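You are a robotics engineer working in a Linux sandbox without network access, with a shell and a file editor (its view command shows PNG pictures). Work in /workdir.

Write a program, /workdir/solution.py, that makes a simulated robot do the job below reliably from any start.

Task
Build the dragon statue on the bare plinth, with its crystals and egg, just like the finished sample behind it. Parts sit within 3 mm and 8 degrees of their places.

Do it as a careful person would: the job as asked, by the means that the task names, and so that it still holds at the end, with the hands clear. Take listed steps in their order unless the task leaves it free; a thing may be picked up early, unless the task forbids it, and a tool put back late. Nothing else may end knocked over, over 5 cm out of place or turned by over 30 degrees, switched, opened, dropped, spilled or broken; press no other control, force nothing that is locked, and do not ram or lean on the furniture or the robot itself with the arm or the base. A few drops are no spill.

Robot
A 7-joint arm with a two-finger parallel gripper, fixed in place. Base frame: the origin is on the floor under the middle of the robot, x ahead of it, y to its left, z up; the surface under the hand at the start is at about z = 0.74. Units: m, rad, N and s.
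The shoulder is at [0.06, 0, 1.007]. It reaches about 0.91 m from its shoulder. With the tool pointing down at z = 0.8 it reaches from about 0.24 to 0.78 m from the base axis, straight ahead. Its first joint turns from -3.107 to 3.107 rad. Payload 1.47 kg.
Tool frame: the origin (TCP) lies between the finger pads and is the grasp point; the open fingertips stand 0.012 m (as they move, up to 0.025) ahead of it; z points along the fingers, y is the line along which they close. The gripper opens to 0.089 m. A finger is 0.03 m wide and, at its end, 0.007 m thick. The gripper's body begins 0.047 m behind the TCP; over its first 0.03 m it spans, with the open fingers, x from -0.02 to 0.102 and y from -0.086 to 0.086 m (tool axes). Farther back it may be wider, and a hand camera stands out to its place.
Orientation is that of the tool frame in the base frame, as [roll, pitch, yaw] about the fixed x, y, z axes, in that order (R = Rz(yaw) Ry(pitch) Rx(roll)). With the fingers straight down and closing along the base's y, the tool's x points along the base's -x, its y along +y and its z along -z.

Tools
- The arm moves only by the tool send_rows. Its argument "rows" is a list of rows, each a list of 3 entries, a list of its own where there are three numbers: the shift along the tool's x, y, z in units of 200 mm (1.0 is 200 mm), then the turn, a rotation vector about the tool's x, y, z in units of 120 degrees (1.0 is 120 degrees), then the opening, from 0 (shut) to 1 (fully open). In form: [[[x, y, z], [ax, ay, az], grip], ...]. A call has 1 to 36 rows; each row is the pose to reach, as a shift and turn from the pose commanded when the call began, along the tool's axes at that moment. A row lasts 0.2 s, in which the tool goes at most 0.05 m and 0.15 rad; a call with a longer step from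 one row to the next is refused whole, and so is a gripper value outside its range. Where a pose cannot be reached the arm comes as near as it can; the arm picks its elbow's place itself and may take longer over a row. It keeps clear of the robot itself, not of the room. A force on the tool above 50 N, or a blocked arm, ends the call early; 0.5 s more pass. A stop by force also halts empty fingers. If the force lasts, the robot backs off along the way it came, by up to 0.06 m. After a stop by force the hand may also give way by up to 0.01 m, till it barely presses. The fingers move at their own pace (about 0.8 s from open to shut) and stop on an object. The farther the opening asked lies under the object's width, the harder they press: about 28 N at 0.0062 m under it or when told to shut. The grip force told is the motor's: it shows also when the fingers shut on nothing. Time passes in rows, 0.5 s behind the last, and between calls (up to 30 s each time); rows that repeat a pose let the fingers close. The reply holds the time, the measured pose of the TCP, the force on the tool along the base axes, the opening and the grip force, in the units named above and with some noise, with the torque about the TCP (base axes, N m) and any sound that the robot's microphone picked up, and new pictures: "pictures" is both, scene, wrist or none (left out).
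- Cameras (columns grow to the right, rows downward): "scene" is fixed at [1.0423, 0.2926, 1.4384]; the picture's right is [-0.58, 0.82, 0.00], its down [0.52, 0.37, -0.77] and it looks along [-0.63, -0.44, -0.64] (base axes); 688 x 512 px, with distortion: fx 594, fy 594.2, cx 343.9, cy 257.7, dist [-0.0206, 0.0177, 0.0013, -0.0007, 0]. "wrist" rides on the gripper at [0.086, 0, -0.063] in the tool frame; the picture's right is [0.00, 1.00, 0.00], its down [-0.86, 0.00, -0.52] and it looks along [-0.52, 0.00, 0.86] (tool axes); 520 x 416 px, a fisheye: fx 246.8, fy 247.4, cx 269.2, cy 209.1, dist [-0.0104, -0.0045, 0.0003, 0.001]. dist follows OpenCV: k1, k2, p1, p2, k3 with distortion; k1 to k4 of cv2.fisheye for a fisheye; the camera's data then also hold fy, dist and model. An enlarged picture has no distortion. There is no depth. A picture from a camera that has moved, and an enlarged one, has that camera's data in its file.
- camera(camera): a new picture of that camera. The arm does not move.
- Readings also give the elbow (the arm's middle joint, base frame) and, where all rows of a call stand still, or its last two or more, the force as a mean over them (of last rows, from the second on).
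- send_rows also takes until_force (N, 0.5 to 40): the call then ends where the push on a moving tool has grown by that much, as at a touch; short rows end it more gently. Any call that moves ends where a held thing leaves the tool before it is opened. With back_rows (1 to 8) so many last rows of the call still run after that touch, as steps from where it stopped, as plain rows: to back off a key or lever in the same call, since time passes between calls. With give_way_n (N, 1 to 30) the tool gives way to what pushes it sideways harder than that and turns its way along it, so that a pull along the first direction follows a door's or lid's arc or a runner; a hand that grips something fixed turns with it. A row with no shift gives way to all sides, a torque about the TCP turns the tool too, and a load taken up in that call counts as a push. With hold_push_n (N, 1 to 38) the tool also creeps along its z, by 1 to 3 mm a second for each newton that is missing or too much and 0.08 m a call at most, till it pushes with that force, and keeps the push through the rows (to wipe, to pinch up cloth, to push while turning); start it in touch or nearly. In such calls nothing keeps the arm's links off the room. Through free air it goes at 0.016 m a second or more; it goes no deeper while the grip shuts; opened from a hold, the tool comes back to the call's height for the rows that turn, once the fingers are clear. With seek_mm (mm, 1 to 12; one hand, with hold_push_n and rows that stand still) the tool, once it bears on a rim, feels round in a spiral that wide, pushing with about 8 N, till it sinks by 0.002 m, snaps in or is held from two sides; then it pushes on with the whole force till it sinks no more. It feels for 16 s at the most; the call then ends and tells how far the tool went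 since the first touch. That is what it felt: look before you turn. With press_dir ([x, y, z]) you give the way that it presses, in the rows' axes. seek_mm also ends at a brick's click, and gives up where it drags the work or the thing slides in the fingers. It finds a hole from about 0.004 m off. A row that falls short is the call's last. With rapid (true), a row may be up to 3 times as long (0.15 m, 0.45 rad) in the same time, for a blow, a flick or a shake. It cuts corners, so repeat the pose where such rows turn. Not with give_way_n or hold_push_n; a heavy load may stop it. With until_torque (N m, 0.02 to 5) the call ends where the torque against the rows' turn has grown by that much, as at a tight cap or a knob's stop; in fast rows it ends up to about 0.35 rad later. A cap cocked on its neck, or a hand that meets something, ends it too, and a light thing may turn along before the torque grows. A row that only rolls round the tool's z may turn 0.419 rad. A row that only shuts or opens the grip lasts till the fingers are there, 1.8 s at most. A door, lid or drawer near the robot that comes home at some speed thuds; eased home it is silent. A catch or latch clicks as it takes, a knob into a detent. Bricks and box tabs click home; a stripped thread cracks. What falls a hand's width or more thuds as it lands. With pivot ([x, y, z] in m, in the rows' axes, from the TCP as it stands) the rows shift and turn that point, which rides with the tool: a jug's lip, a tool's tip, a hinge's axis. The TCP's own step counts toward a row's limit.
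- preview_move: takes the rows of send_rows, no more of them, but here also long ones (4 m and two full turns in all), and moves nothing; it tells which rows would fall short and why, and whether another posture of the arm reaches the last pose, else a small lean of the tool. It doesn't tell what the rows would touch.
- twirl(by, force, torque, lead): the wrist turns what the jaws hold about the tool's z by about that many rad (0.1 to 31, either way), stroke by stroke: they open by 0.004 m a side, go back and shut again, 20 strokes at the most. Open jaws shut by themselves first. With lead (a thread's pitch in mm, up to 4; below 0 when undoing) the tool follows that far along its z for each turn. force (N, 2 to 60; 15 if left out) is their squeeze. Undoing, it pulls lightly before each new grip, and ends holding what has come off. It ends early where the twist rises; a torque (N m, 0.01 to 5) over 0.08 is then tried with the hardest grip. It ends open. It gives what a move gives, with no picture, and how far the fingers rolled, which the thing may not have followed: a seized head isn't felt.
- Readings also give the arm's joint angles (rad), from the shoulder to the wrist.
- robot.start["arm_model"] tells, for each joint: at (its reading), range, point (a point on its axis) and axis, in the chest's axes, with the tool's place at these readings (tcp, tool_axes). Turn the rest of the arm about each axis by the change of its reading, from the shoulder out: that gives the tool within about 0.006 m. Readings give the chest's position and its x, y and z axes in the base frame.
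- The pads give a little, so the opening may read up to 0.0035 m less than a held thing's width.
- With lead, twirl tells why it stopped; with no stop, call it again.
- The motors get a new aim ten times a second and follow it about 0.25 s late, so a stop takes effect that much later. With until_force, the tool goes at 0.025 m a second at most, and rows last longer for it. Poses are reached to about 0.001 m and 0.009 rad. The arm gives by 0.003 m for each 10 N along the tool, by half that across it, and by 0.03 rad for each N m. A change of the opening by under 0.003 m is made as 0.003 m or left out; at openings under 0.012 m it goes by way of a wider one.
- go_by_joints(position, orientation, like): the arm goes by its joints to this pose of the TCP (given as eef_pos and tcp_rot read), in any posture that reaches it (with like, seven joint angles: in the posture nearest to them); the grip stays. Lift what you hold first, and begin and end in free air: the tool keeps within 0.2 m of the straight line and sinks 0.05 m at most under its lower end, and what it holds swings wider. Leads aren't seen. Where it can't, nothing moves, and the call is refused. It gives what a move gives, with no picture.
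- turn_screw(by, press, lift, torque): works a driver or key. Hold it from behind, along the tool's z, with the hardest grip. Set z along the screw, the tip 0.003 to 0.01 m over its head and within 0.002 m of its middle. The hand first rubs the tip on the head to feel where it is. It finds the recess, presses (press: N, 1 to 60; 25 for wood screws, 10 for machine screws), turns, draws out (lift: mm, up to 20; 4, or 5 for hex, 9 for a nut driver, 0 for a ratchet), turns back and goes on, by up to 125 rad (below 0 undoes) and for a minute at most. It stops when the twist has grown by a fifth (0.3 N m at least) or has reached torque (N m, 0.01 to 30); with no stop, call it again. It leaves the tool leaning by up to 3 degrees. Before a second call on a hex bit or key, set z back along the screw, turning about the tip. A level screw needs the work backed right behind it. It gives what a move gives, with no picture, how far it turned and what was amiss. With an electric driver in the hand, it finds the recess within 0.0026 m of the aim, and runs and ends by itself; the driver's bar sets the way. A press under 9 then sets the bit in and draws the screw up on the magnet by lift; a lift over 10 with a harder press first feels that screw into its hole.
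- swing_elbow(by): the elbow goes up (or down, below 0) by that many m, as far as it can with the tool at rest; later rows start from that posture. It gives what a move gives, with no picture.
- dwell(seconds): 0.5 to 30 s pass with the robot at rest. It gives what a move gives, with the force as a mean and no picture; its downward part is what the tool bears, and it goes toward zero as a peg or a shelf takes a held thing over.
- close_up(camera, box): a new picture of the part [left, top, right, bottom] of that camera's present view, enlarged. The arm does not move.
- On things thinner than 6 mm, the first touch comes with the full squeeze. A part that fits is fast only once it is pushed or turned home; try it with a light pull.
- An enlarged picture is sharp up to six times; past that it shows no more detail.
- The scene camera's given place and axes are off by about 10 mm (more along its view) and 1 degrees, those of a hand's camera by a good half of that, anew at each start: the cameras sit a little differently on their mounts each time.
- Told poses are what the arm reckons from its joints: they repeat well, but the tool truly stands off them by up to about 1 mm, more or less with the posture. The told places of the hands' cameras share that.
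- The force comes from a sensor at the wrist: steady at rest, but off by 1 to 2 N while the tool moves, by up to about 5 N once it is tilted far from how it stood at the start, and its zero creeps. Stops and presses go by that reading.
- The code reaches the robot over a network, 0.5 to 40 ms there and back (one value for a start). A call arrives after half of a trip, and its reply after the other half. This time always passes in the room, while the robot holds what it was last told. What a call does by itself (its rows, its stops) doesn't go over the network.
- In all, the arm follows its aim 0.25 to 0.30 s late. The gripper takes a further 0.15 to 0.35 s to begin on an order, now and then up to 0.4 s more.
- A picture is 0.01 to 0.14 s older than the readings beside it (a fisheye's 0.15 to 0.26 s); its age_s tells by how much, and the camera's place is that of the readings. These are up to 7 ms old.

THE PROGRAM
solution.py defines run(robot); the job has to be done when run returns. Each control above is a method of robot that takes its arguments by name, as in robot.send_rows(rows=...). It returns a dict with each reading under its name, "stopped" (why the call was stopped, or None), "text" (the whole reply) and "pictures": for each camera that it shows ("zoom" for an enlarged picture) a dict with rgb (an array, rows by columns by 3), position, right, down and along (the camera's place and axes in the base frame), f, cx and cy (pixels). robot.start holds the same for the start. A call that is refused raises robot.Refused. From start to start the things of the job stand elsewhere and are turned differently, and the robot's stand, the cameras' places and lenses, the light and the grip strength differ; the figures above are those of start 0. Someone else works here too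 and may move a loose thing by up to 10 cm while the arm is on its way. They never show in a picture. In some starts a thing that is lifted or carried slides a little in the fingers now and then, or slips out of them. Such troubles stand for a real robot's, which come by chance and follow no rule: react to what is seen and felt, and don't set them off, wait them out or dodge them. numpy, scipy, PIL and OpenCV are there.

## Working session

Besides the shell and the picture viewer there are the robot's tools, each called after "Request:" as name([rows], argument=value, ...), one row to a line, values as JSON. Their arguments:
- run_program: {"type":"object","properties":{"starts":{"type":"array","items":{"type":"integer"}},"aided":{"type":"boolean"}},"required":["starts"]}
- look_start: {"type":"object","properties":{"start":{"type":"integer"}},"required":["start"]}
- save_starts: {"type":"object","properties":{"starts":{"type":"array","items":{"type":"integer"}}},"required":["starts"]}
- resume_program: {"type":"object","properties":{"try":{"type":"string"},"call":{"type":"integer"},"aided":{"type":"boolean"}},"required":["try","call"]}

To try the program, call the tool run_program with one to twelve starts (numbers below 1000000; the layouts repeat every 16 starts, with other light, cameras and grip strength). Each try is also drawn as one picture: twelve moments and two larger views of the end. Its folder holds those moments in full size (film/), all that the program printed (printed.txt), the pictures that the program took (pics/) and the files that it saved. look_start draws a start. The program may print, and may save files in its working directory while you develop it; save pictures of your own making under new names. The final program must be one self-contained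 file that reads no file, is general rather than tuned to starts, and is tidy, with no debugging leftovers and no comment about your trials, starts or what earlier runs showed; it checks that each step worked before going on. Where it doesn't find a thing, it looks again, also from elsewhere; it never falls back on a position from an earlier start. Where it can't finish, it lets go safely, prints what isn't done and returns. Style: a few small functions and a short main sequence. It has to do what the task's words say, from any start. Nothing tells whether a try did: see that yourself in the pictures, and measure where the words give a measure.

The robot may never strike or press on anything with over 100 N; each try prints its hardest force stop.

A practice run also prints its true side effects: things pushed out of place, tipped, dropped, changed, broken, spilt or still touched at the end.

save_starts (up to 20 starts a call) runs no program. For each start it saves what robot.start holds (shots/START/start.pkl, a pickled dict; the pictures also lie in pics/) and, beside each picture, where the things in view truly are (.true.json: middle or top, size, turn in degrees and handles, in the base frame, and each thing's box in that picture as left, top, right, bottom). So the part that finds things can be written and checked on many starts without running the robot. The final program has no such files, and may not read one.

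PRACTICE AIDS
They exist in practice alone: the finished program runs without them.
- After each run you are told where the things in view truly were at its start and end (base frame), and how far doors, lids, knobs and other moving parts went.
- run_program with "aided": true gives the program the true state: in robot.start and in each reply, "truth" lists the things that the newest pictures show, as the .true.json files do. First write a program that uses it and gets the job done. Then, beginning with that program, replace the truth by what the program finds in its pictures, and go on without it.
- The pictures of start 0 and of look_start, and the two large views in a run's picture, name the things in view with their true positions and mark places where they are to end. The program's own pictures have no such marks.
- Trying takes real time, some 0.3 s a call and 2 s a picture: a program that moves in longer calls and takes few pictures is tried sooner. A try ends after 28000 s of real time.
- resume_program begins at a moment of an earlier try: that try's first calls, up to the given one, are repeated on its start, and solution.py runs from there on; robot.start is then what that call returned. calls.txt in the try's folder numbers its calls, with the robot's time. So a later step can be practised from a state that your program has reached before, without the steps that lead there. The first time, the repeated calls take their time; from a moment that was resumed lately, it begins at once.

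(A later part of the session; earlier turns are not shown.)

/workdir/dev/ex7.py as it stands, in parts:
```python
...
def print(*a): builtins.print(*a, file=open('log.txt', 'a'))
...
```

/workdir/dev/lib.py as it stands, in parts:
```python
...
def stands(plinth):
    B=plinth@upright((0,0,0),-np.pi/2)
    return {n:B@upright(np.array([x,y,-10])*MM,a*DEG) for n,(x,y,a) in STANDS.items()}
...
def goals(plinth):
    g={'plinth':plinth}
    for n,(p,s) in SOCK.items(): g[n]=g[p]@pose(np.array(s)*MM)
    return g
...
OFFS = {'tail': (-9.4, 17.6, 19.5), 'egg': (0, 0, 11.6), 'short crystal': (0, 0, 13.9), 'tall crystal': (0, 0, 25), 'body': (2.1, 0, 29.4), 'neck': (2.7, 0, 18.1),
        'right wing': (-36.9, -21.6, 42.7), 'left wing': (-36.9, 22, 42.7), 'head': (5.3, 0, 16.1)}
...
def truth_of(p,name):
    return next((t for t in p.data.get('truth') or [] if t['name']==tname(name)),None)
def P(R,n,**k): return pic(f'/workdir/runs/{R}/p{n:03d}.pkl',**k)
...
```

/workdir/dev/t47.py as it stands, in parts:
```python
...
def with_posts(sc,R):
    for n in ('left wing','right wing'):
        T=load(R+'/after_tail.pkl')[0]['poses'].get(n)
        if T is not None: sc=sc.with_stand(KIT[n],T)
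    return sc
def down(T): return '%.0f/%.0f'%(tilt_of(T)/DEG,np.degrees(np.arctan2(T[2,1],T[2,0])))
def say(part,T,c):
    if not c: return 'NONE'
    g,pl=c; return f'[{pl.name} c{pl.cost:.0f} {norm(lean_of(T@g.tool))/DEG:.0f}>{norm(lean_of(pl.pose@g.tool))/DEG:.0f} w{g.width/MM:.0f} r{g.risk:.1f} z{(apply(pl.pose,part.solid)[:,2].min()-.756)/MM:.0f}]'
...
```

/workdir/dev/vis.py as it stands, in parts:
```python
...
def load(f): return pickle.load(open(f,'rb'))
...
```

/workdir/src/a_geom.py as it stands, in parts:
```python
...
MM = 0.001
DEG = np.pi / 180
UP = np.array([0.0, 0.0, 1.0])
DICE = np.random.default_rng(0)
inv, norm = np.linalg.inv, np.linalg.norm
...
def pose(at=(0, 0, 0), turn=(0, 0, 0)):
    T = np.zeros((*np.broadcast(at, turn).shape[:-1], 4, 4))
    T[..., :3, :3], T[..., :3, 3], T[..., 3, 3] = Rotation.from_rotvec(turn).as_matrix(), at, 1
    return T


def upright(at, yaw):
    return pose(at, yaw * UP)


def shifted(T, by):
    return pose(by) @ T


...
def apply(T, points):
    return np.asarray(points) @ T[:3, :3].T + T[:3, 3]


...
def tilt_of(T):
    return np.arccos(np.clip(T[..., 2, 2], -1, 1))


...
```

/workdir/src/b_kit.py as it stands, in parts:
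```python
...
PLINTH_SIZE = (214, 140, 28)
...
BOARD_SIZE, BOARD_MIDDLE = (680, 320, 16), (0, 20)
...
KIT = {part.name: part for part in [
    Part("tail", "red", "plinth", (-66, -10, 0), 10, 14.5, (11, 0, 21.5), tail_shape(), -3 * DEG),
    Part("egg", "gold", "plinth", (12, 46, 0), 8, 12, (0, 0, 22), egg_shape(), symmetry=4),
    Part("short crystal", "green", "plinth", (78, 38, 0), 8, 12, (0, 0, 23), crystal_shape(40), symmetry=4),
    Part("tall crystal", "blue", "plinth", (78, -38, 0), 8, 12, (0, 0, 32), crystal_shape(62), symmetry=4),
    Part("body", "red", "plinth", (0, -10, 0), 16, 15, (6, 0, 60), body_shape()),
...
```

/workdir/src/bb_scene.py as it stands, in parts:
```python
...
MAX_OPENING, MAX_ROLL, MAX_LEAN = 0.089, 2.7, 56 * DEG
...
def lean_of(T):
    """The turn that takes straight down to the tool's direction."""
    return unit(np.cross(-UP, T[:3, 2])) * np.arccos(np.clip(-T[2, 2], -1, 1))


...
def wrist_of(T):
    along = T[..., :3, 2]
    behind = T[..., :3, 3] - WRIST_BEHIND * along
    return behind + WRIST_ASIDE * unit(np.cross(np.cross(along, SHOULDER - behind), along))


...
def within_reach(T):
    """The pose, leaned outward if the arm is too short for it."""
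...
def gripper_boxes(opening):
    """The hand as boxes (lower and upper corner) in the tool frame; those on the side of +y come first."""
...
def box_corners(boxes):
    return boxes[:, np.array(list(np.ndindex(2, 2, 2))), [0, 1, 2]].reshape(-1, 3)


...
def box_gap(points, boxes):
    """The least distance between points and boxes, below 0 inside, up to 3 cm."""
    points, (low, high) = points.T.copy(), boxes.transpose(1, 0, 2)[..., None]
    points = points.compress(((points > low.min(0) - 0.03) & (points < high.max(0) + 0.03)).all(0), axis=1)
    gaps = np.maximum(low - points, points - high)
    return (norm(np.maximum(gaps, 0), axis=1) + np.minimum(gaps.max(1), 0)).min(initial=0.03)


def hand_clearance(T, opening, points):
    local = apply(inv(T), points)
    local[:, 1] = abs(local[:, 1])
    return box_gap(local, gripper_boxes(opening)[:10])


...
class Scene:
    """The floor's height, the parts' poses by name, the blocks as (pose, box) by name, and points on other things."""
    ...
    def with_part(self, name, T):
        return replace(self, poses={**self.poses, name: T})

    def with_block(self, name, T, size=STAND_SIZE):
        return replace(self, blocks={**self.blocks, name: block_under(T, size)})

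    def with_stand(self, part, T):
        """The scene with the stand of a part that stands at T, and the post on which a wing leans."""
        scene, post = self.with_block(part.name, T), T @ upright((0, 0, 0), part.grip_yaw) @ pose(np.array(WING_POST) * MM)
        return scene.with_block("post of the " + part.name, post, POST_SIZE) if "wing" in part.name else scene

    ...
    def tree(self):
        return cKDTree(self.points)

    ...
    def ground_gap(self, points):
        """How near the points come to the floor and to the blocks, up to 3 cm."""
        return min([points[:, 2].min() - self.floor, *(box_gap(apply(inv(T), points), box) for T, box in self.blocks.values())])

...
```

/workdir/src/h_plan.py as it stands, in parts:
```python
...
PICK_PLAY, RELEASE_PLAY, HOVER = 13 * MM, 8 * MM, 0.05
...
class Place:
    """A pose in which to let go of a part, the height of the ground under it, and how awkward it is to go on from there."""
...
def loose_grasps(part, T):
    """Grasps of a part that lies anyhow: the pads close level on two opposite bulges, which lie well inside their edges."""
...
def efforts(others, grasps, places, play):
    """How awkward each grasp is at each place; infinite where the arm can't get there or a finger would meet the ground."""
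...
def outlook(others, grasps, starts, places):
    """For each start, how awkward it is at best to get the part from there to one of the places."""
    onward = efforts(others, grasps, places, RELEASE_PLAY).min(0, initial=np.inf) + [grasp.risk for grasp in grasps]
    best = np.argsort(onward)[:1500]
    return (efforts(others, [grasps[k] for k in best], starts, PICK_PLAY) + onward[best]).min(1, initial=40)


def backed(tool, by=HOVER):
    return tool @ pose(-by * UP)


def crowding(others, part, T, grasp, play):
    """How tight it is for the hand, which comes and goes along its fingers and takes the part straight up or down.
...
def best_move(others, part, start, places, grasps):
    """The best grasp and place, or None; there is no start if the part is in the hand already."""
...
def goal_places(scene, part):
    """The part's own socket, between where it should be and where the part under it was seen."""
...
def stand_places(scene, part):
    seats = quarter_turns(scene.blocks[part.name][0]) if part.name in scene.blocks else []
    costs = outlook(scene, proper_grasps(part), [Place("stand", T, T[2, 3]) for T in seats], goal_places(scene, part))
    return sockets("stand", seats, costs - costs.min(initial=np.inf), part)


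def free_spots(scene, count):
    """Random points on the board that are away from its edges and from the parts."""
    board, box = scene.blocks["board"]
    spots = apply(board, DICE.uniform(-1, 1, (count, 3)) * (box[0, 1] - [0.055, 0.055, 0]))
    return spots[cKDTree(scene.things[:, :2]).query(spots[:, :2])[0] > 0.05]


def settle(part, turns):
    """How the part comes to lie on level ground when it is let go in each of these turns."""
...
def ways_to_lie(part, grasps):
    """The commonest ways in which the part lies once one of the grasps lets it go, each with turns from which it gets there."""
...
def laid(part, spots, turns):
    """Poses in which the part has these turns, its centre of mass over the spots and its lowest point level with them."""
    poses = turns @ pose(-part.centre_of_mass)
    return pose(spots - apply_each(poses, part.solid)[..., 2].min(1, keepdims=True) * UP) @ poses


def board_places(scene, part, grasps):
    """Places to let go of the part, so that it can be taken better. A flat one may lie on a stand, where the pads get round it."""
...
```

```bash
cd /workdir && cat src/i_hand.py src/j_job.py dev/t47.py dev/ex15.py
```

```text
# ---------------------------------------------------------------- picking and putting

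GIVE = np.array([0.15, 0.15, 0.25]) * MM
PROBES = [(0, 0), (2.5, 0), (-2.5, 0), (0, 2.5), (0, -2.5)]


def holding(arm):
    return arm.width == 0 and arm.opening > 3 * MM


def relieve(arm, free):
    """Gives way to the force that has come on top of `free`."""
    arm.rest()
    arm.move(shifted(arm.aim, (arm.force - free) * GIVE))


def release(arm):
    arm.grip(max(arm.opening + RELEASE_PLAY, arm.width))
    if not arm.move(backed(arm.aim), step=0.015):
        arm.move(shifted(arm.aim, 0.04 * UP), step=0.02)


def pick(arm, scene, part, grasp):
    """Closes the fingers on the part; tells whether they hold what they should.

    Shutting from wide open would drive their tips into the ground, so they first go only a little under the part's width."""
    tool = scene.poses[part.name] @ grasp.tool
    arm.width = min(grasp.width + PICK_PLAY, MAX_OPENING)
    if arm.travel(backed(tool), scene) or arm.move(tool, until_force=6):
        return False
    arm.trim(tool)
    free = arm.force
    if grasp.width > 0.03:
        arm.grip(grasp.width - 0.011)
        if arm.opening < grasp.width - 8 * MM:
            return False
    arm.grip(0)
    relieve(arm, free)
    return holding(arm) and abs(arm.opening - grasp.width) < 8 * MM


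def carry(arm, others, part, grasp, tool):
    return arm.travel(tool, others, apply(inv(grasp.tool), part.surface[::7]))


def stage(arm, others, load):
    """Poses of the tool, one roll after another, in which the room camera sees the load against a plain ground."""
    view, size, roll = arm.room_camera.photograph(), norm(load, axis=1).max(), roll_of(arm.aim)
    busy = ((colour_map(view, others) > 0) | (tint(view.rgb, "gold") > 0.15)).astype(np.float32)
    rolls = np.clip(roll, -1.3, 1.3) + np.radians([75, 25, -25, -75]) * np.copysign(1, roll)
    spots, options = apply(others.plinth, lattice((-0.2, -0.12, size), (0.2, 0.04, size + 0.2), 0.04).reshape(-1, 3)), []
    for spot in spots[others.tree.query(spots)[0] > size + 0.015]:
        sight = unit(view.eye - spot)
        lean = np.clip(np.arcsin(sight[2]) - 25 * DEG, 0, 28 * DEG) * unit(np.cross(-UP, sight))
        poses = [pose(spot, lean) @ hand((0, 0, 0), bearing(pose(spot)) - roll) for roll in rolls]
        ground = cv2.remap(busy, view.project(np.array([apply(T, load) for T in poses])), None, cv2.INTER_NEAREST, borderValue=2)
        options.append((ground.mean() + norm(spot - others.plinth[:3, 3]) / 2 + 10 * max(0.01 - spare_reach(poses[0]), 0), poses))
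    options.sort(key=lambda option: option[0])
    return next((poses for _, poses in options if all(others.clearance(T, arm.opening, load) > 0.025 for T in poses)), [])


def fit_in_hand(part, grasp, pictures, others):
    """Fits the held part to the pictures: near where it should be, or else however it can have slid and swung."""
    pads, expected = pose((fingertip(grasp.width) - PAD[1]) * UP), inv(grasp.tool)
    slack = (5, 0.5, 8, 2, 10, 2) if grasp.risk == 0 else (5, 2, 8, 8, 10, 8)
    near = fit(part, expected, pictures, others, slack, pads, (6, 4, 2.5, 1.5, 1.5), held=True)
    if near.share > CERTAIN:
        return near
    x, z, swing = lattice((-16, -8, -90), (16, 28, 90), (4, 4, 6)).reshape(-1, 3).T[..., None]
    guesses = pads @ pose((x * [1, 0, 0] + z * UP) * MM, swing * [0, DEG, 0]) @ inv(pads) @ expected
    order = np.argsort(-likeness(part, pictures, others, 0.01, held=True)(guesses))
    far = wide_fit(part, guesses[order], pictures, others, slack=np.multiply(slack, 1.5), frame=pads, held=True)
    if far.share < SURE:
        far = wide_fit(part, swarm(part, apply(expected, part.centre_of_mass), pictures, others, held=True), pictures, others, held=True)
    return far if far.score > 1.2 * near.score else near


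def see_in_hand(arm, others, part, grasp):
    """The grasp as the room camera sees it, for the part may have slid or swung between the pads; None if it has slipped out."""
    load, best = apply(inv(grasp.tool), part.surface[::7]), Fit(inv(grasp.tool))
    for _ in range(2):
        pictures = [arm.room_camera.photograph(T[:3, 3], norm(load, axis=1).max() + 0.02)
                    for T in stage(arm, others, load) if holding(arm) and not arm.travel(T, others, load)]
        if not holding(arm):
            return None
        if len(pictures) > 1:
            best = max(best, fit_in_hand(part, grasp, pictures, others), key=lambda result: result.share)
        if best.share > CERTAIN:
            break
    if best.share < SURE:
        return grasp
    distance, angle = apart(best.pose, inv(grasp.tool))
    unmoved = distance < 3 * MM and angle < 4 * DEG and grasp.risk == 0
    return Grasp(inv(halfway(best.pose, inv(grasp.tool)) if unmoved else best.pose), arm.opening, grasp.risk)


def sink(arm, seat, free):
    """Lowers the peg, giving way to side forces, till it goes no deeper; returns how far it stays above its seat."""
    before = np.inf
    while holding(arm):
        arm.move(at_height(arm.aim, seat[2, 3] - 8 * MM), step=1 * MM, until_force=3)
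        if not 0.3 * MM < before - arm.tcp[2, 3] or arm.tcp[2, 3] < seat[2, 3] - 5 * MM:
            break
        before = arm.tcp[2, 3]
        arm.move(shifted(arm.aim, -2 * MM * UP))
        relieve(arm, free)
    return arm.tcp[2, 3] - seat[2, 3]


def plug_in(arm, part, grasp, place):
    """Feels the peg into the socket and presses it home lightly; tells whether it went in."""
    seat, length = at_height(place.pose, place.ground) @ grasp.tool, part.peg_length * MM
    for x, y in PROBES:
        above = shifted(seat, apply(upright((0, 0, 0), yaw_of(seat)), [x * MM, y * MM, length + 5 * MM]))
        if arm.move(above, step=0.01, until_force=5):
            break
        arm.trim(above)
        free = arm.force
        left = sink(arm, seat, free)
        for twist in (4, -8, 13, -18):
            if length - 5 * MM < left < length - 1.5 * MM:
                axis = pose((arm.aim @ inv(grasp.tool))[:3, 3])
                arm.move(axis @ upright((0, 0, 0), twist * DEG) @ inv(axis) @ arm.aim)
                left = sink(arm, seat, free)
        if not holding(arm) or not -5 * MM < left < length + 3 * MM:
            break
        if left < length - 5 * MM:
            arm.move(shifted(arm.aim, -0.012 * UP), step=1 * MM, until_force=8)
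            relieve(arm, free)
            return holding(arm)
        arm.move(at_height(arm.aim, seat[2, 3] + length + 5 * MM), step=5 * MM)
    return False


def set_down(arm, height=TABLE + 0.015):
    """Lowers what the hand holds till it touches, or the tool is at that height."""
    arm.move(at_height(arm.aim, height), step=4 * MM, until_force=3)


def lay_aside(arm, others, part, grasp):
    """Lays what the hand holds on the board, as far from other things as can be."""
    spots = free_spots(others, 300)
    carry(arm, others, part, grasp, hand(spots[others.tree.query(spots)[0].argmax()] + 0.15 * UP, 0))
    set_down(arm)


def put(arm, others, part, grasp, place):
    """Puts the held part in the place, or else in the next best one; returns its pose if that was a socket."""
    failed = []
    while holding(arm) and (grasp := see_in_hand(arm, others, part, grasp)):
        if place.name != "board" or "board" in failed or not best_move(others, part, None, [place], [grasp]):
            if not (choice := plan(others, part, None, [grasp], failed)):
                return lay_aside(arm, others, part, grasp)
            place = choice[1]
        tool = place.pose @ grasp.tool
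        if not carry(arm, others, part, grasp, shifted(tool, HOVER * UP)):
            if place.name == "board":
                return set_down(arm, tool[2, 3] - 2 * MM)
            if plug_in(arm, part, grasp, place):
                return at_height(place.pose, place.ground)
        failed.append(place.name)
    return None


def move(arm, scene, part):
    """Moves the part a step nearer to its goal; returns the scene as it then should be, without the part if its pose is unsure."""
    others, start, end = scene.without(part.name), squared(scene, part, scene.poses[part.name]), None
    if not (choice := plan(others, part, start, proper_grasps(part) if tilt_of(start) < 25 * DEG else loose_grasps(part, start))):
        raise Trouble(f"there is no way to take the {part.name}")
    if pick(arm, others.with_part(part.name, start), part, choice[0]):
        arm.move(shifted(arm.aim, 0.025 * UP), step=7 * MM)
        end = put(arm, others, part, *choice)
    release(arm)
    return others if end is None else others.with_part(part.name, end)


# ---------------------------------------------------------------- the job

MOVES = 8


def install(arm, scene, part):
    """Looks at the part and moves it, till it is seen in its place; returns the scene as last seen."""
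    try:
        for done in range(MOVES + 1):
            scene = find(arm, scene, part)
            if done and not (scene.seated(part) and apart(scene.home(part), scene.poses[part.name])[0] < 2.5 * MM):
                scene = follow_plinth(arm, scene)
            if scene.seated(part) or part.name not in scene.poses or done == MOVES:
                break
            scene = move(arm, scene, part)
    except Trouble as trouble:
        print(trouble)
    return scene


def inspect(arm, scene):
    """The names of the parts that are not seen in their places; a part that carries another one is judged by that."""
    seated = [part for part in KIT.values() if scene.seated(part)]
    points = np.vstack([scene.plinth[:3, 3], *(apply(scene.poses[part.name], part.surface) for part in seated)])
    pictures, good = look_at(arm, scene, points, 8), [part.parent for part in seated]
    for part in seated:
        result = fit(part, scene.poses[part.name], pictures, scene.without(part.name), slack=(3, 3, 3, 3, 3, 2), reaches=(4, 2.5, 1.5))
        good += [part.name] if result.share > 0.35 and scene.with_part(part.name, result.pose).seated(part) else []
    return [name for name in KIT if name not in good]


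def build(arm):
    """Plugs in each part, inspects the statue and mends what is amiss; returns the names of the parts that are not in place."""
    scene, amiss = refine_plinth(arm, survey(arm, find_plinth(arm))), list(KIT)
    calibrate_room_camera(arm, scene)
    for _ in range(3):
        for part in (KIT[name] for name in amiss):
            if part.parent == "plinth" or scene.seated(KIT[part.parent]):
                scene = install(arm, scene, part)
        if not (amiss := inspect(arm, scene)):
            break
    return [name for name in amiss if not scene.seated(KIT[name])]


def run(robot):
    arm = Arm(robot)
    try:
        amiss = build(arm)
        print("Not in place: " + ", ".join(amiss) if amiss else "The statue is built.")
    except (Trouble, robot.Refused) as trouble:
        print("The statue is not finished:", trouble)
    if holding(arm):
        set_down(arm)
        release(arm)
    arm.move(at_height(arm.aim, max(arm.aim[2, 3], TABLE + STATUE_HEIGHT + 0.13)))
exec(open('/workdir/dev/lib.py').read())
import re
def with_posts(sc,R):
    for n in ('left wing','right wing'):
        T=load(R+'/after_tail.pkl')[0]['poses'].get(n)
        if T is not None: sc=sc.with_stand(KIT[n],T)
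    return sc
def down(T): return '%.0f/%.0f'%(tilt_of(T)/DEG,np.degrees(np.arctan2(T[2,1],T[2,0])))
def say(part,T,c):
    if not c: return 'NONE'
    g,pl=c; return f'[{pl.name} c{pl.cost:.0f} {norm(lean_of(T@g.tool))/DEG:.0f}>{norm(lean_of(pl.pose@g.tool))/DEG:.0f} w{g.width/MM:.0f} r{g.risk:.1f} z{(apply(pl.pose,part.solid)[:,2].min()-.756)/MM:.0f}]'
def chain(others,part,T):
    s=down(T)
    for step in range(4):
        t=time.time(); G=loose_grasps(part,T); c=plan(others,part,T,G); s+=f' n{len(G)} '+say(part,T,c)+'%.0fs'%(time.time()-t)
        if not c or c[1].name!='board': break
        P_=c[1].pose; turn=P_.copy(); turn[:3,3]=0; rest=settle(part,turn[None])
        T=laid(part,np.r_[apply(P_,part.centre_of_mass)[:2],apply(P_,part.solid)[:,2].min()][None],rest)[0]; s+=' '+down(P_)+'~'+down(T)
    return s
if __name__=='__main__':
  seen=set()
  for f in sorted(glob.glob('runs/023*/k*_identify.pkl')):
    d=NS(**load(f)); R=os.path.dirname(f); tr=truth_of(P(R[5:],d.n),d.part)
    if d.part not in sys.argv[1].split(',') or (R,d.part) in seen or not tr or norm(apply(d.pose,np.array(OFFS[d.part])*MM)-tr['centre'])>5*MM or tilt_of(d.pose)<.4: continue
    seen.add((R,d.part)); part=KIT[d.part]; others=with_posts(Scene(**d.others),R); T=d.pose; gap=others.ground_gap(apply(T,part.solid))
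    if gap<2*MM: T=shifted(T,-gap*UP)
    print(R[-2:],d.part,chain(others,part,T),flush=True)
CAP, MOVES = 4200, 5
INJ = {'todo': None, 'count': 0}
def skip_names(rng): return ['body', 'neck'] if rng.random() < 0.5 else ['neck'] if rng.random() < 0.5 else ['body']
_pick = pick
def pick(arm, scene, part, grasp):
    if INJ['todo'] is None:
        INJ['rng'] = np.random.default_rng(int(abs(arm.room_camera.first.eye[0]) * 1e5)); skip = skip_names(INJ['rng'])
        INJ['todo'] = [n for n in KIT if n not in skip]
    INJ['loose'] = grasp.risk > 0 and (part, scene.poses[part.name])
    r = _pick(arm, scene, part, grasp); INJ['loose'] = None
    INJ['count'] = int(INJ['rng'].choice([2, 2, 3, 5, 6, 6])) if r and part.name in INJ['todo'] else 0
    if INJ['count']: INJ['todo'].remove(part.name)
    return r
_grip = Arm.grip
def grip(self, width):
    if not INJ.get('loose') or width: return _grip(self, width)
    a = self.room_camera.photograph(self.tcp[:3, 3], 0.06).n; _grip(self, width); f = self.force
    b = self.room_camera.photograph(self.tcp[:3, 3], 0.06).n
    log('   closed p%d p%d opening %.1f force' % (a, b, self.opening / MM), f, vs(*INJ['loose']))
Arm.grip = grip
_send2 = Arm.send
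def send(self, path, **options):
    if INJ['count'] and holding(self):
        INJ['count'] -= 1
        if not INJ['count']:
            k = int(INJ['rng'].integers(1, len(path) + 1))
            _send2(self, path[:k], **options)
            self.robot.send_rows(rows=[[[0, 0, 0], [0, 0, 0], min(1, (self.opening + 0.006) / MAX_OPENING)]] * 3)
            _send2(self, [self.aim]); log('INJECT drop', STATE['part'], self.tcp[:3, 3] / MM, 'opening %.1f' % (self.opening / MM), 'call', STATE['calls'])
            return 'dropped'
    return _send2(self, path, **options)
Arm.send = send
def inspect(arm, scene): return []
```

```bash
cd /workdir && cat dev/lib.py && cat dev/ex13.py && cat dev/hooks.py
```

```text
import pickle,glob,sys,os,time
from types import SimpleNamespace as NS
def src(*names):
    for n in names: exec(compile(open(f'/workdir/src/{n}.py').read(),n,'exec'),globals())
src(*[os.path.basename(f)[:-3] for f in sorted(glob.glob('/workdir/src/*.py'))])
np.set_printoptions(precision=2,suppress=True,linewidth=170)
def load(f): return pickle.load(open(f,'rb'))
def pic(f,mount=None,gains=None):
    d=load(f); tcp=d['tcp']
    if d['rgb'].ndim<3: d['rgb']=cv2.imdecode(d['rgb'],1)
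    if mount is None: mount=d.get('mount')
    if np.shape(tcp)==(3,): T=np.eye(4); T[:3,:3]=d['R']; T[:3,3]=tcp; tcp=T
    p=Picture(d,tcp,d.get('opening',.089),np.eye(4),d.get('gains',1) if gains is None else gains); p.name=f; p.data=d
    if mount is not None: p.mount=mount
    return p
STANDS = {"head": (-20, 180, 90), "tail": (-90, -170, 90), "left wing": (95, 260, 90), "right wing": (50, -170, 90), "egg": (-110, 295, 90),
          "short crystal": (-10, 290, 90), "tall crystal": (-110, -290, 90), "neck": (-10, -270, 180), "body": (-105, 200, 90)}
def stands(plinth):
    B=plinth@upright((0,0,0),-np.pi/2)
    return {n:B@upright(np.array([x,y,-10])*MM,a*DEG) for n,(x,y,a) in STANDS.items()}
SOCK={"tail":("plinth",(-66,-10,0)),"egg":("plinth",(12,46,0)),"short crystal":("plinth",(78,38,0)),"tall crystal":("plinth",(78,-38,0)),"body":("plinth",(0,-10,0)),
      "neck":("body",(21,0,74)),"right wing":("body",(-5,-12,74)),"left wing":("body",(-5,12,74)),"head":("neck",(8,0,50))}
def goals(plinth):
    g={'plinth':plinth}
    for n,(p,s) in SOCK.items(): g[n]=g[p]@pose(np.array(s)*MM)
    return g
def dataset(name,runs=None):
    """(picture, nominal pose, world) for every modelling view of the part"""
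    out=[]; order=list(SOCK)
    for run,(pl,m) in load('/workdir/dev/sets.pkl').items():
        if runs and run[:3] not in runs: continue
        for f in sorted(glob.glob(f'/workdir/runs/{run}/{name.replace(" ","")}*.pkl')):
            w=stands(pl)
            if run.startswith('012'):
                g=goals(pl)
                for n in order[:order.index(name)+('_g' in f)]: w[n]=g[n]
            out.append((pic(f,m),w[name],scene_of(w,pl)))
    return out
def gridview(p,T,a,b,ra,rb,off=0,px=6):
    A,B=np.meshgrid(np.arange(ra[0],ra[1],1/px),np.arange(rb[1],rb[0],-1/px)); a,b=np.array(a,float),np.array(b,float)
    im=np.nan_to_num(p.sample(apply(T,(A[...,None]*a+B[...,None]*b+off*np.cross(a,b))*MM))); im=(255*(im/255)**.7).astype(np.uint8)[...,::-1].copy(); g=im.copy()
    for v in range(-200,200,10):
        x=int(round((v-ra[0])*px)); y=int(round((rb[1]-v)*px))
        cv2.line(g,(x,0),(x,9999),(255,255,0) if v else (255,255,255),1); cv2.line(g,(0,y),(9999,y),(255,255,0) if v else (255,255,255),1)
    im=cv2.addWeighted(im,.75,g,.25,0)
    for v in range(-200,200,10):
        cv2.putText(im,str(v),(int((v-ra[0])*px)+1,im.shape[0]-3),0,.35,(0,255,255),1); cv2.putText(im,str(v),(1,int((rb[1]-v)*px)-2),0,.35,(0,255,255),1)
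    d=apply(inv(T),p.camera[:3,3])*1000; cv2.putText(im,'%s cam %d %d %d'%(p.name.split('/')[-1][:-4],*d),(25,12),0,.4,(255,255,255),1)
    return im
def tile(ims,cols,out):
    H=max(i.shape[0] for i in ims); W=max(i.shape[1] for i in ims)
    ims=[np.pad(i,((0,H-i.shape[0]),(0,W-i.shape[1]),(0,0))) for i in ims]
    while len(ims)%cols: ims.append(ims[0]*0)
    cv2.imwrite(out,np.vstack([np.hstack(ims[r:r+cols]) for r in range(0,len(ims),cols)]))
def pickview(name,tag): return [d for d in dataset(name) if d[0].name.endswith(tag+'.pkl')][0][:2]
X,Y,Z=np.eye(3)

def scene_of(w,pl=None,seated=None):
    blocks={n:block_under(T,STAND_SIZE) for n,T in w.items() if abs(T[2,3]-.774)<.004}
    if pl is not None: blocks['plinth']=block_under(pl,PLINTH_SIZE); blocks['board']=block_under(pl@pose((0,.02,-.028)),BOARD_SIZE)
    return Scene(.74,dict(w),blocks,np.zeros((0,3)))

def inhand(runs='017'):
    for run in sorted(glob.glob(f'/workdir/runs/{runs}*')):
        if not os.path.exists(run+'/rec.pkl'): continue
        for name,r in load(run+'/rec.pkl').items():
            r=NS(**r); r.run=run; r.name=name; r.part=KIT[name]; r.scene=Scene(.74,r.others[0],r.others[1] if isinstance(r.others[1],dict) else dict(enumerate(r.others[1])),np.zeros((0,3)))
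            r.pic=lambda k,r=r: pic(f'{r.run}/p{getattr(r,k):03d}.pkl')
            yield r
def tname(n): return {'left wing': 'left dragon wing', 'right wing': 'right dragon wing'}.get(n, n if 'crystal' in n else 'dragon ' + n)
def truth_in(p,name): return ([t for t in p.data['truth'] if t['name']==tname(name)]+[None])[0]
def show_pic(p,size=500):
    im=(255*(np.clip(p.rgb,0,255)/255)**.65).astype(np.uint8)[...,::-1].copy(); k=size/max(im.shape)
    return cv2.resize(im,None,fx=k,fy=k,interpolation=cv2.INTER_AREA if k<1 else cv2.INTER_CUBIC),k
def dots(im,u,col):
    for x,y in u: cv2.circle(im,(int(x*8),int(y*8)),7,col,-1,cv2.LINE_AA,3)
OFFS = {'tail': (-9.4, 17.6, 19.5), 'egg': (0, 0, 11.6), 'short crystal': (0, 0, 13.9), 'tall crystal': (0, 0, 25), 'body': (2.1, 0, 29.4), 'neck': (2.7, 0, 18.1),
        'right wing': (-36.9, -21.6, 42.7), 'left wing': (-36.9, 22, 42.7), 'head': (5.3, 0, 16.1)}
def tname(n): return {'left wing': 'left dragon wing', 'right wing': 'right dragon wing'}.get(n, n if 'crystal' in n else 'dragon ' + n)
def truth_of(p,name):
    return next((t for t in p.data.get('truth') or [] if t['name']==tname(name)),None)
def P(R,n,**k): return pic(f'/workdir/runs/{R}/p{n:03d}.pkl',**k)
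def overlay(p,part,T,scene,W=300):
    im=(255*(np.clip(p.rgb,0,255)/255)**.7).astype(np.uint8)[...,::-1].copy()
    u=p.project(apply(T,part.corners)); c=(u.min(0)+u.max(0))/2; h=np.ptp(u,axis=0).max()*.65; s=W/(2*h)
    im=cv2.warpAffine(im,np.array([[s,0,W/2-s*c[0]],[0,s,W/2-s*c[1]]]),(W,W),flags=cv2.INTER_CUBIC)
    for points,across,colour in contours(part,T,p,scene,1.5*MM):
        if len(points):
            found,clear=find_edges(p,points,across,1.5*MM,colour); ok=clear&(norm(found-points,axis=1)<.9*MM)
            for q,o in zip((p.project(points)-c)*s+W/2,ok): cv2.circle(im,(int(q[0]),int(q[1])),1,(0,255,0) if o else (255,255,0),-1)
    return im
OFFS = {'tail': (-9.4, 17.6, 19.5), 'egg': (0, 0, 11.6), 'short crystal': (0, 0, 13.9), 'tall crystal': (0, 0, 25), 'body': (2.1, 0, 29.4), 'neck': (2.7, 0, 18.1),
        'right wing': (-36.9, -21.6, 42.7), 'left wing': (-36.9, 22, 42.7), 'head': (5.3, 0, 16.1)}
CAP = 3000
def vs(part, T):
    t = STATE['truth'].get(tname(part.name))
    if T is None: return 'None; truth %s' % (t and (np.array(t['centre']) / MM, t['tilt']),)
    s = f'{T[:3,3]/MM} yaw {heading(T)/DEG:.0f} tilt {tilt_of(T)/DEG:.1f}'
    if t: s += f" | err {(apply(T, np.array(OFFS[part.name]) * MM) - t['centre'])/MM} true yaw {t['yaw']} tilt {t['tilt']} age {STATE['t']-t['t']:.0f}"
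    return s
def plain(r): return dict(floor=r.floor, poses=r.poses, blocks=r.blocks, clutter=r.clutter)
def keep(kind, **d):
    STATE['k'] = STATE.get('k', 0) + 1; pickle.dump(dict(d, t=STATE['t'], n=STATE['n'], call=STATE['calls']), open('k%03d_%s.pkl' % (STATE['k'], kind), 'wb')); return 'k%d' % STATE['k']
spy_on('locate', lambda r, arm, others, part, guess: f'{part.name} {r.share:.2f} {vs(part, r.pose)} p{STATE["n"]}')
spy_on('identify', lambda r, arm, others, part, lump: f'{part.name} {r.share:.2f} {vs(part, r.pose)} p{STATE["n"]} ' + keep('identify', others=plain(others), part=part.name, lump=lump, pose=r.pose))
spy_on('survey', lambda r, *a: ' '.join(f"{n}:{norm(apply(T, np.array(OFFS[n]) * MM) - STATE['truth'][tname(n)]['centre'])/MM:.1f}" if tname(n) in STATE['truth'] else n for n, T in r.poses.items()) + f' clutter {len(r.clutter)}')
def show_plan(r, others, part, start, grasps, failed=()):
    k = '' if all(g.risk == 0 for g in grasps) and r and r[1].name == 'goal' else keep('plan', others=plain(others), part=part.name, start=start, choice=r and (r[0].tool, r[0].width, r[1].pose))
    if not r: return 'NONE %s %s' % (failed, k)
    g, pl = r; a = pl.pose @ g.tool
    s = f'{pl.name} cost {pl.cost:.1f} rise {(pl.pose[2,3]-pl.ground)/MM:.0f} lean {norm(lean_of(a))/DEG:.0f} roll {roll_of(a):.1f} width {g.width/MM:.1f} risk {g.risk:.1f} {failed} {k}'
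    if start is not None: s += f' | pick lean {norm(lean_of(start @ g.tool))/DEG:.0f} roll {roll_of(start @ g.tool):.1f} of {len(grasps)}'
    return s
spy_on('plan', show_plan)
spy_on('pick', lambda r, arm, scene, part, grasp: f'{r} opening {arm.opening/MM:.1f} of {grasp.width/MM:.1f} call {STATE["calls"]}')
def show_fit(r, part, grasp, pictures, others):
    d = r.pose @ grasp.tool; tip = np.array([0, 0, -part.peg_length * MM])
    k = keep('hand', others=plain(others), part=part.name, tool=grasp.tool, width=grasp.width, risk=grasp.risk, pose=r.pose, pictures=[p.n for p in pictures])
    return f'{r.share:.2f} {r.hits} tip {(apply(r.pose, tip) - apply(inv(grasp.tool), tip))/MM} turn {turn_of(d)/DEG} open {pictures[-1].opening/MM:.1f} {vs(part, pictures[-1].tcp @ r.pose)} {k}'
spy_on('fit_in_hand', show_fit)
spy_on('see_in_hand', lambda r, *a: r is None and 'GONE')
_fit = fit
def fit(*a, **k):
    r = _fit(*a, **k)
    if STATE.get('inspect'): log('      inspect', a[0].name, '%.2f' % r.share, vs(a[0], r.pose), 'off', (inv(STATE['inspect'].home(a[0])) @ r.pose)[:3, 3] / MM)
    return r
spy_on('sink', lambda r, *a: '%.1f' % (r / MM))
spy_on('plug_in', lambda r, *a: str(r))
spy_on('set_down', lambda r, *a: str(r))
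spy_on('follow_plinth', lambda r, arm, scene: f'moved {(r.plinth - scene.plinth)[:3,3]/MM} {wrap(heading(r.plinth)-heading(scene.plinth))/DEG:.1f}')
_inspect = inspect
def inspect(arm, scene):
    STATE['inspect'] = scene; r = _inspect(arm, scene); STATE['inspect'] = None; log('INSPECT', r); return r
class Capped(Exception): pass
_find = find
def find(arm, scene, part):
    if STATE['t'] > CAP: raise Capped()
    STATE['part'] = part.name
    return _find(arm, scene, part)
_install = install
def install(arm, scene, part):
    log('====', part.name, 'call', STATE.get('calls')); r = _install(arm, scene, part)
    pickle.dump((plain(r), arm.hand_camera.mount, arm.hand_camera.gains, arm.room_camera.mount, arm.room_camera.gains), open('after_%s.pkl' % part.name.replace(' ', '_'), 'wb'))
    if part.name in r.poses:
        d = inv(r.home(part)) @ r.poses[part.name]; log('  seated', r.seated(part), d[:3, 3] / MM, turn_of(d) / DEG, 'call', STATE['calls'])
    else: log('  LOST')
    return r
_run = run
def run(robot):
    try: _run(Spy(robot))
    except Exception: log(traceback.format_exc())
    log('END')
import pickle, builtins, time, traceback
np.set_printoptions(precision=1, suppress=True, linewidth=200)
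STATE = {'n': 0, 'reply': None, 'truth': {}}
def log(*a): builtins.print('%6.1f' % STATE.get('t', 0), *a, file=open('log.txt', 'a'))
def tname(n): return {'left wing': 'left dragon wing', 'right wing': 'right dragon wing'}.get(n, n if 'crystal' in n else 'dragon ' + n)
class Spy:
    def __init__(self, robot): self._r = robot
    def __getattr__(self, k):
        v = getattr(self._r, k)
        if k in ('start', 'Refused'): return v
        def call(**kw):
            try: r = v(**kw)
            except self._r.Refused as e: log('      REFUSED', k, {a: np.round(b, 2).tolist() for a, b in kw.items() if a not in ('rows', 'camera')}, 'q', STATE['reply'].get('joint angles'), str(e)[:300]); raise
            STATE['reply'] = r; STATE['t'] = r.get('t', STATE.get('t', 0)); STATE['calls'] = STATE.get('calls', 0) + 1
            for t in r.get('truth') or []: STATE['truth'][t['name']] = dict(t, t=STATE['t'])
            if r.get('sound'): log('      SOUND', r['sound'])
            if r.get('stopped') and 'as much as was asked' not in r['stopped']: log('      STOP', k, r['stopped'][:150])
            return r
        return call
_photo = Camera.photograph
def photograph(self, centre=None, radius=None):
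    p = _photo(self, centre, radius); STATE['n'] += 1; p.n = STATE['n']
    d = dict(p.lens, tcp=p.tcp, opening=p.opening, mount=p.mount, gains=self.gains, truth=STATE['reply'].get('truth'))
    d['rgb'] = cv2.imencode('.png', d['rgb'])[1]
    pickle.dump(d, open('p%03d.pkl' % STATE['n'], 'wb'))
    return p
Camera.photograph = photograph
def spy_on(name, show):
    f = globals()[name]
    def g(*a, **k):
        t = time.process_time(); r = f(*a, **k); s = show(r, *a, **k)
        if s: log(name, s, '(%.1fs)' % (time.process_time() - t))
        return r
    globals()[name] = g
spy_on('calibrate', lambda r, *a: f'{r[0][:3,3]/MM} {heading(r[0])/DEG:.2f} mount {r[1][:3,3]/MM} {turn_of(r[1])/DEG} share {r[2]:.2f}')
spy_on('match_plinth', lambda r, p, c, span, *a: span > .1 and f'{r[0]:.2f} {r[1][:3,3]/MM} {heading(r[1])/DEG:.1f}')
_send = Arm.send
def send(self, path, **options):
    before = self.aim; stop = _send(self, path, **options)
    if stop == "the arm fell short":
        r = STATE['reply']
        log('      SHORT', 'from', before[:3, 3] / MM, 'roll %.2f' % roll_of(before), 'goal', path[-1][:3, 3] / MM, 'roll %.2f lean' % roll_of(path[-1]), lean_of(path[-1]) / DEG, 'spare %.0f' % (spare_reach(path[-1]) / MM),
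            'at', self.tcp[:3, 3] / MM, 'roll %.2f' % roll_of(self.tcp), r['text'][:700].replace('\n', ' | '))
    return stop
Arm.send = send
```

```bash
cd /workdir && cat > dev/t48.py <<'EOF'
exec(open('/workdir/dev/t47.py').read().split("if __name__")[0])
def cases(names):
  seen=set()
  for f in sorted(glob.glob('runs/023*/k*_identify.pkl')):
    d=NS(**load(f)); R=os.path.dirname(f); tr=truth_of(P(R[5:],d.n),d.part)
    if d.part not in names or (R,d.part) in seen or not tr or norm(apply(d.pose,np.array(OFFS[d.part])*MM)-tr['centre'])>5*MM or tilt_of(d.pose)<.4: continue
    seen.add((R,d.part)); part=KIT[d.part]; others=with_posts(Scene(**d.others),R); T=d.pose; gap=others.ground_gap(apply(T,part.solid))
    if gap<2*MM: T=shifted(T,-gap*UP)
    yield R,part,others,T
if __name__=='__main__':
  for R,part,others,T in cases(['tail']):
    G=loose_grasps(part,T)
    e=efforts(others,G,[Place('start',T,min(others.board_top,apply(T,part.solid)[:,2].min()))],PICK_PLAY)[0]
    print(R[-2:],down(T),T[:3,3].round(3),'low',(apply(T,part.solid)[:,2].min()/MM).round(1),len(G),'finite at start',np.isfinite(e).sum(),'risk',np.round(np.percentile([g.risk for g in G],[0,10,50,100]),1) if G else None)
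    ok=[k for k in np.flatnonzero(np.isfinite(e))[:200] if crowding(others,part,T,G[k],PICK_PLAY)<np.inf]; print('   uncrowded',len(ok))
    for rest,turns in ways_to_lie(part,G): print('   rest',down(rest),len(turns))
    pl=board_places(others,part,G); print('   places',[(down(p.pose),round(p.cost)) for p in pl[:6]])
EOF
timeout 550 python3 dev/t48.py
```

```text
70 91/52 [ 0.5  -0.17  0.77] low 759.0 7772 finite at start 4958 risk [ 2.8  4.6  7.8 12.7]
   uncrowded 0
   rest 141/66 428
   rest 55/-94 10
   rest 70/-123 4
   rest 44/-4 1
   rest 82/61 1
   places [('44/-4', 8), ('44/-4', 8), ('44/-4', 8), ('44/-4', 8), ('44/-4', 8), ('44/-4', 8)]
71 144/82 [ 0.51 -0.34  0.78] low 756.1 890 finite at start 93 risk [ 2.4  6.9  9.6 12.3]
   uncrowded 59
   rest 144/74 460
   rest 70/-123 11
   rest 125/-164 3
   rest 55/-93 3
   rest 97/62 1
   places [('55/32', 43), ('55/32', 43), ('55/32', 43), ('55/32', 43), ('55/32', 43), ('55/32', 43)]
72 161/82 [ 0.66 -0.26  0.81] low 772.9 1852 finite at start 1058 risk [ 1.8  7.2  9.7 12.6]
   uncrowded 0
   rest 144/74 421
   rest 70/-123 42
   rest 125/-164 1
   rest 51/-84 1
   places []
73 149/84 [ 0.56 -0.21  0.78] low 754.0 1086 finite at start 101 risk [ 2.8  6.9  9.8 12.5]
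   uncrowded 30
   rest 144/74 445
   rest 70/-123 24
   rest 124/63 1
   rest 60/-103 1
   places []
74 59/-102 [ 0.54 -0.14  0.77] low 755.0 2814 finite at start 276 risk [ 3.   6.3  8.7 12.4]
   uncrowded 0
   rest 55/-94 255
   rest 70/-123 116
   rest 141/66 20
   rest 44/-4 2
   rest 52/-85 1
   places [('33/14', 8), ('33/14', 8), ('33/14', 8), ('33/14', 8), ('33/14', 8), ('33/14', 8)]
75 115/70 [ 0.7  -0.32  0.77] low 756.5 7082 finite at start 1267 risk [ 2.6  5.3  8.1 12.8]
   uncrowded 12
   rest 141/66 453
   rest 70/-123 5
   rest 44/-4 2
   rest 54/-91 1
   places [('25/19', 8), ('25/19', 8), ('25/19', 9), ('25/19', 9), ('25/19', 9), ('25/19', 9)]
77 178/-155 [ 0.68 -0.26  0.81] low 758.7 1576 finite at start 482 risk [ 2.8  4.1  7.1 10.7]
   uncrowded 35
   rest 144/74 418
   rest 70/-123 21
   rest 61/-106 1
   places [('72/-5', 9), ('72/-5', 9), ('72/-5', 9), ('72/-5', 9), ('72/-5', 9), ('72/-5', 10)]
```

```bash
cd /workdir && cat > dev/t49.py <<'EOF'
exec(open('/workdir/dev/t47.py').read().split("if __name__")[0])
def clean(name,pl=upright((0.64,-0.14,0.784),-np.pi/2)):
    sc=Scene(.74,{},{},np.zeros((0,3))).with_block('board',pl@pose((0,.02,-.028)),BOARD_SIZE).with_block('plinth',pl,PLINTH_SIZE)
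    st=stands(pl); g=goals(pl); order=list(KIT)
    for n in KIT:
        sc=sc.with_stand(KIT[n],st[n])
        if n!=name: sc=sc.with_part(n,g[n] if order.index(n)<order.index(name) else st[n])
    return sc
def classes(part,n=400):
    rests=settle(part,pose(turn=Rotation.random(n,1).as_rotvec())); left=np.ones(n,bool); out=[]
    while left.any() and len(out)<6:
        alike=(rests[:,2]@rests[:,2].T>np.cos(10*DEG))&left; k=alike.sum(1).argmax(); out.append((rests[k],alike[k].mean())); left&=~alike[k]
    return out
if __name__=='__main__':
  for name in sys.argv[1].split(','):
    part=KIT[name]; sc=clean(name); print(name,'COM',part.centre_of_mass/MM)
    for rest,p in classes(part):
        if p<.02: continue
        G=loose_grasps(part,rest); onward=stand_places(sc,part)
        spots=free_spots(sc,400)[:100]; Ts=laid(part,spots,pose(turn=DICE.uniform(-np.pi,np.pi,(len(spots),1))*UP)@rest)
        o=outlook(sc,G,[Place('r',T,sc.board_top) for T in Ts],onward); o2=outlook(sc,G,[Place('r',T,sc.board_top) for T in Ts],goal_places(sc,part))
        print('  ',down(rest),'p %.2f'%p,'grasps',len(G),'stand ok %.2f best %.1f | goal ok %.2f best %.1f'%((o<40).mean(),o.min(),(o2<40).mean(),o2.min()), say(part,Ts[o.argmin()],best_move(sc,part,Ts[o.argmin()],onward,G)),flush=True)
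EOF
timeout 570 python3 dev/t49.py "tail,egg,head,neck,body,tall crystal,short crystal,right wing"
```

```text
tail COM [-8.6   8.32 15.08]
   141/66 p 0.49 grasps 1130 stand ok 0.00 best 40.0 | goal ok 0.00 best 40.0 NONE
   70/-123 p 0.19 grasps 3164 stand ok 0.00 best 40.0 | goal ok 0.00 best 40.0 NONE
   56/-96 p 0.19 grasps 1914 stand ok 0.81 best 12.7 | goal ok 0.81 best 12.5 [stand c0 11>46 w20 r8.3 z4]
   44/-4 p 0.06 grasps 3004 stand ok 1.00 best 7.9 | goal ok 1.00 best 7.8 [stand c0 33>11 w20 r4.5 z4]
   48/-72 p 0.02 grasps 386 stand ok 0.89 best 10.8 | goal ok 0.89 best 10.5 [stand c0 0>48 w12 r6.8 z4]
egg COM [ 0.    0.   13.39]
   88/0 p 0.07 grasps 10244 stand ok 0.69 best 19.4 | goal ok 0.69 best 17.4 NONE
   88/-37 p 0.06 grasps 10802 stand ok 0.62 best 23.6 | goal ok 0.69 best 17.5 NONE
   97/53 p 0.05 grasps 10838 stand ok 0.00 best 40.0 | goal ok 0.00 best 40.0 NONE
   97/168 p 0.05 grasps 10540 stand ok 0.61 best 21.8 | goal ok 0.61 best 20.7 NONE
   97/90 p 0.05 grasps 10368 stand ok 0.00 best 40.0 | goal ok 0.00 best 40.0 NONE
   97/-90 p 0.05 grasps 10358 stand ok 0.60 best 20.8 | goal ok 0.60 best 20.3 NONE
head COM [ 5.05 -0.06 13.64]
   74/-106 p 0.34 grasps 4506 stand ok 0.00 best 40.0 | goal ok 0.00 best 40.0 NONE
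   73/105 p 0.33 grasps 4758 stand ok 0.55 best 12.7 | goal ok 0.00 best 40.0 NONE
   73/1 p 0.17 grasps 2330 stand ok 0.74 best 8.6 | goal ok 0.72 best 8.3 [stand c0 55>18 w26 r3.0 z6]
   153/178 p 0.13 grasps 2094 stand ok 0.00 best 40.0 | goal ok 0.00 best 40.0 NONE
neck COM [ 2.1   0.03 21.  ]
   93/-84 p 0.33 grasps 4408 stand ok 0.00 best 40.0 | goal ok 0.00 best 40.0 NONE
   93/87 p 0.27 grasps 4144 stand ok 0.53 best 21.2 | goal ok 0.00 best 40.0 NONE
   108/-0 p 0.12 grasps 7520 stand ok 0.55 best 11.8 | goal ok 0.55 best 11.7 [stand c0 55>53 w21 r3.8 z5]
   84/170 p 0.10 grasps 4052 stand ok 0.58 best 13.7 | goal ok 0.58 best 13.6 NONE
   85/150 p 0.04 grasps 4170 stand ok 0.64 best 14.2 | goal ok 0.64 best 14.2 [stand c0 55>31 w22 r7.7 z5]
   105/37 p 0.04 grasps 6162 stand ok 0.45 best 14.3 | goal ok 0.00 best 40.0 [stand c0 55>51 w22 r6.1 z5]
body COM [-0.67 -0.04 35.95]
   100/-90 p 0.24 grasps 2864 stand ok 0.54 best 14.3 | goal ok 0.54 best 16.9 NONE
   101/87 p 0.24 grasps 2548 stand ok 0.52 best 22.5 | goal ok 0.00 best 40.0 NONE
   180/-31 p 0.10 grasps 11510 stand ok 0.00 best 40.0 | goal ok 0.00 best 40.0 NONE
   94/180 p 0.06 grasps 10080 stand ok 0.75 best 10.4 | goal ok 0.75 best 10.3 [stand c0 55>39 w49 r3.3 z3]
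   108/-38 p 0.06 grasps 2492 stand ok 0.53 best 22.2 | goal ok 0.55 best 22.4 NONE
   112/-0 p 0.06 grasps 10686 stand ok 0.00 best 40.0 | goal ok 0.00 best 40.0 NONE
tall crystal COM [-0.22 -0.22 27.33]
   88/0 p 0.29 grasps 3574 stand ok 0.67 best 9.3 | goal ok 0.66 best 15.2 [stand c0 33>55 w19 r2.6 z6]
   89/90 p 0.24 grasps 3576 stand ok 0.70 best 10.0 | goal ok 0.70 best 29.6 [stand c0 33>56 w19 r3.2 z6]
   89/-175 p 0.23 grasps 3290 stand ok 0.57 best 19.3 | goal ok 0.57 best 19.2 NONE
   88/-88 p 0.23 grasps 3408 stand ok 0.66 best 10.0 | goal ok 0.66 best 9.7 [stand c0 33>55 w19 r3.2 z6]
short crystal COM [-0.3 -0.3 15. ]
   87/0 p 0.30 grasps 3774 stand ok 0.66 best 17.1 | goal ok 0.66 best 31.9 NONE
   89/180 p 0.24 grasps 3960 stand ok 0.62 best 18.2 | goal ok 0.62 best 17.6 NONE
   86/-90 p 0.23 grasps 3594 stand ok 0.60 best 16.3 | goal ok 0.60 best 11.2 NONE
   87/94 p 0.23 grasps 3614 stand ok 0.75 best 21.6 | goal ok 0.61 best 35.4 NONE
right wing COM [-28.01 -17.49  49.42]
   92/-57 p 0.53 grasps 2168 stand ok 0.00 best 40.0 | goal ok 0.00 best 40.0 NONE
   93/121 p 0.47 grasps 2410 stand ok 0.00 best 40.0 | goal ok 0.00 best 40.0 NONE
```

```bash
cd /workdir && cat > dev/t50.py <<'EOF'
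exec(open('/workdir/dev/t49.py').read().split("if __name__")[0])
from collections import Counter
def why(others,part,T,grasp,play):
    opening, tool, own = min(grasp.width + play, MAX_OPENING), T @ grasp.tool, apply(T, part.surface)
    empty = [backed(tool, by) for by in (0, 0.015, 0.03, HOVER)] + [shifted(backed(tool), rise * UP) for rise in (0.025, 0.05)]
    laden = [shifted(tool, rise * UP) for rise in (0.02, 0.04, 0.07, 0.1)]
    for w in (opening,grasp.width):
        B=gripper_boxes(w)
        g=[others.ground_gap(apply(tool,box_corners(b[None]))) for b in B]
        if min(g)<.5*MM: return 'ground box%d'%(np.argmin(g)%10)
        if hand_clearance(tool,w,others.points)<.5*MM: return 'points box%d'%(np.argmin([box_gap(apply(inv(tool),others.points),b[None]) for b in B])%10)
        if others.tree.query(wrist_of(tool))[0] - 0.06<.5*MM: return 'wrist'
    g=[hand_clearance(within_reach(T),opening,own) for T in empty]
    if min(g)<.5*MM: return 'own %d'%np.argmin(g)
    g=[hand_clearance(within_reach(T),opening,others.things) for T in empty+laden]
    if min(g)<.5*MM: return 'things %d'%np.argmin(g)
    return 'ok'
if __name__=='__main__':
  for name in sys.argv[1].split(','):
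    part=KIT[name]; sc=clean(name)
    for rest,p in classes(part)[:3]:
        G=loose_grasps(part,rest); onward=stand_places(sc,part)
        spots=free_spots(sc,400)[:100]; Ts=laid(part,spots,pose(turn=DICE.uniform(-np.pi,np.pi,(len(spots),1))*UP)@rest)
        o=outlook(sc,G,[Place('r',T,sc.board_top) for T in Ts],onward); T=Ts[o.argmin()]
        costs=efforts(sc,G,onward,RELEASE_PLAY)+[g.risk for g in G]+efforts(sc,G,[Place('s',T,sc.board_top)],PICK_PLAY)
        idx=[np.unravel_index(j,costs.shape) for j in np.argsort(costs.ravel())[:600] if np.isfinite(costs.ravel()[j])]
        print(name,down(rest),np.isfinite(costs).sum(),Counter((round(norm(lean_of(T@G[k].tool))/DEG),round(norm(lean_of(onward[i].pose@G[k].tool))/DEG),why(sc,part,T,G[k],PICK_PLAY),why(sc,part,onward[i].pose,G[k],RELEASE_PLAY)) for i,k in idx).most_common(8))
EOF
timeout 570 python3 dev/t50.py "short crystal,neck,body,egg,head"
```

```text
Traceback (most recent call last):
  File "/workdir/dev/t50.py", line 1, in <module>
    exec(open('/workdir/dev/t49.py').read().split("if __name__")[0])
    ~~~~^^^^^^^^^^^^^^^^^^^^^^^^^^^^^^^^^^^^^^^^^^^^^^^^^^^^^^^^^^^^
  File "<string>", line 1
    exec(open('/workdir/dev/t47.py').read().split("
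                                                  ^
SyntaxError: unterminated string literal (detected at line 1)
```

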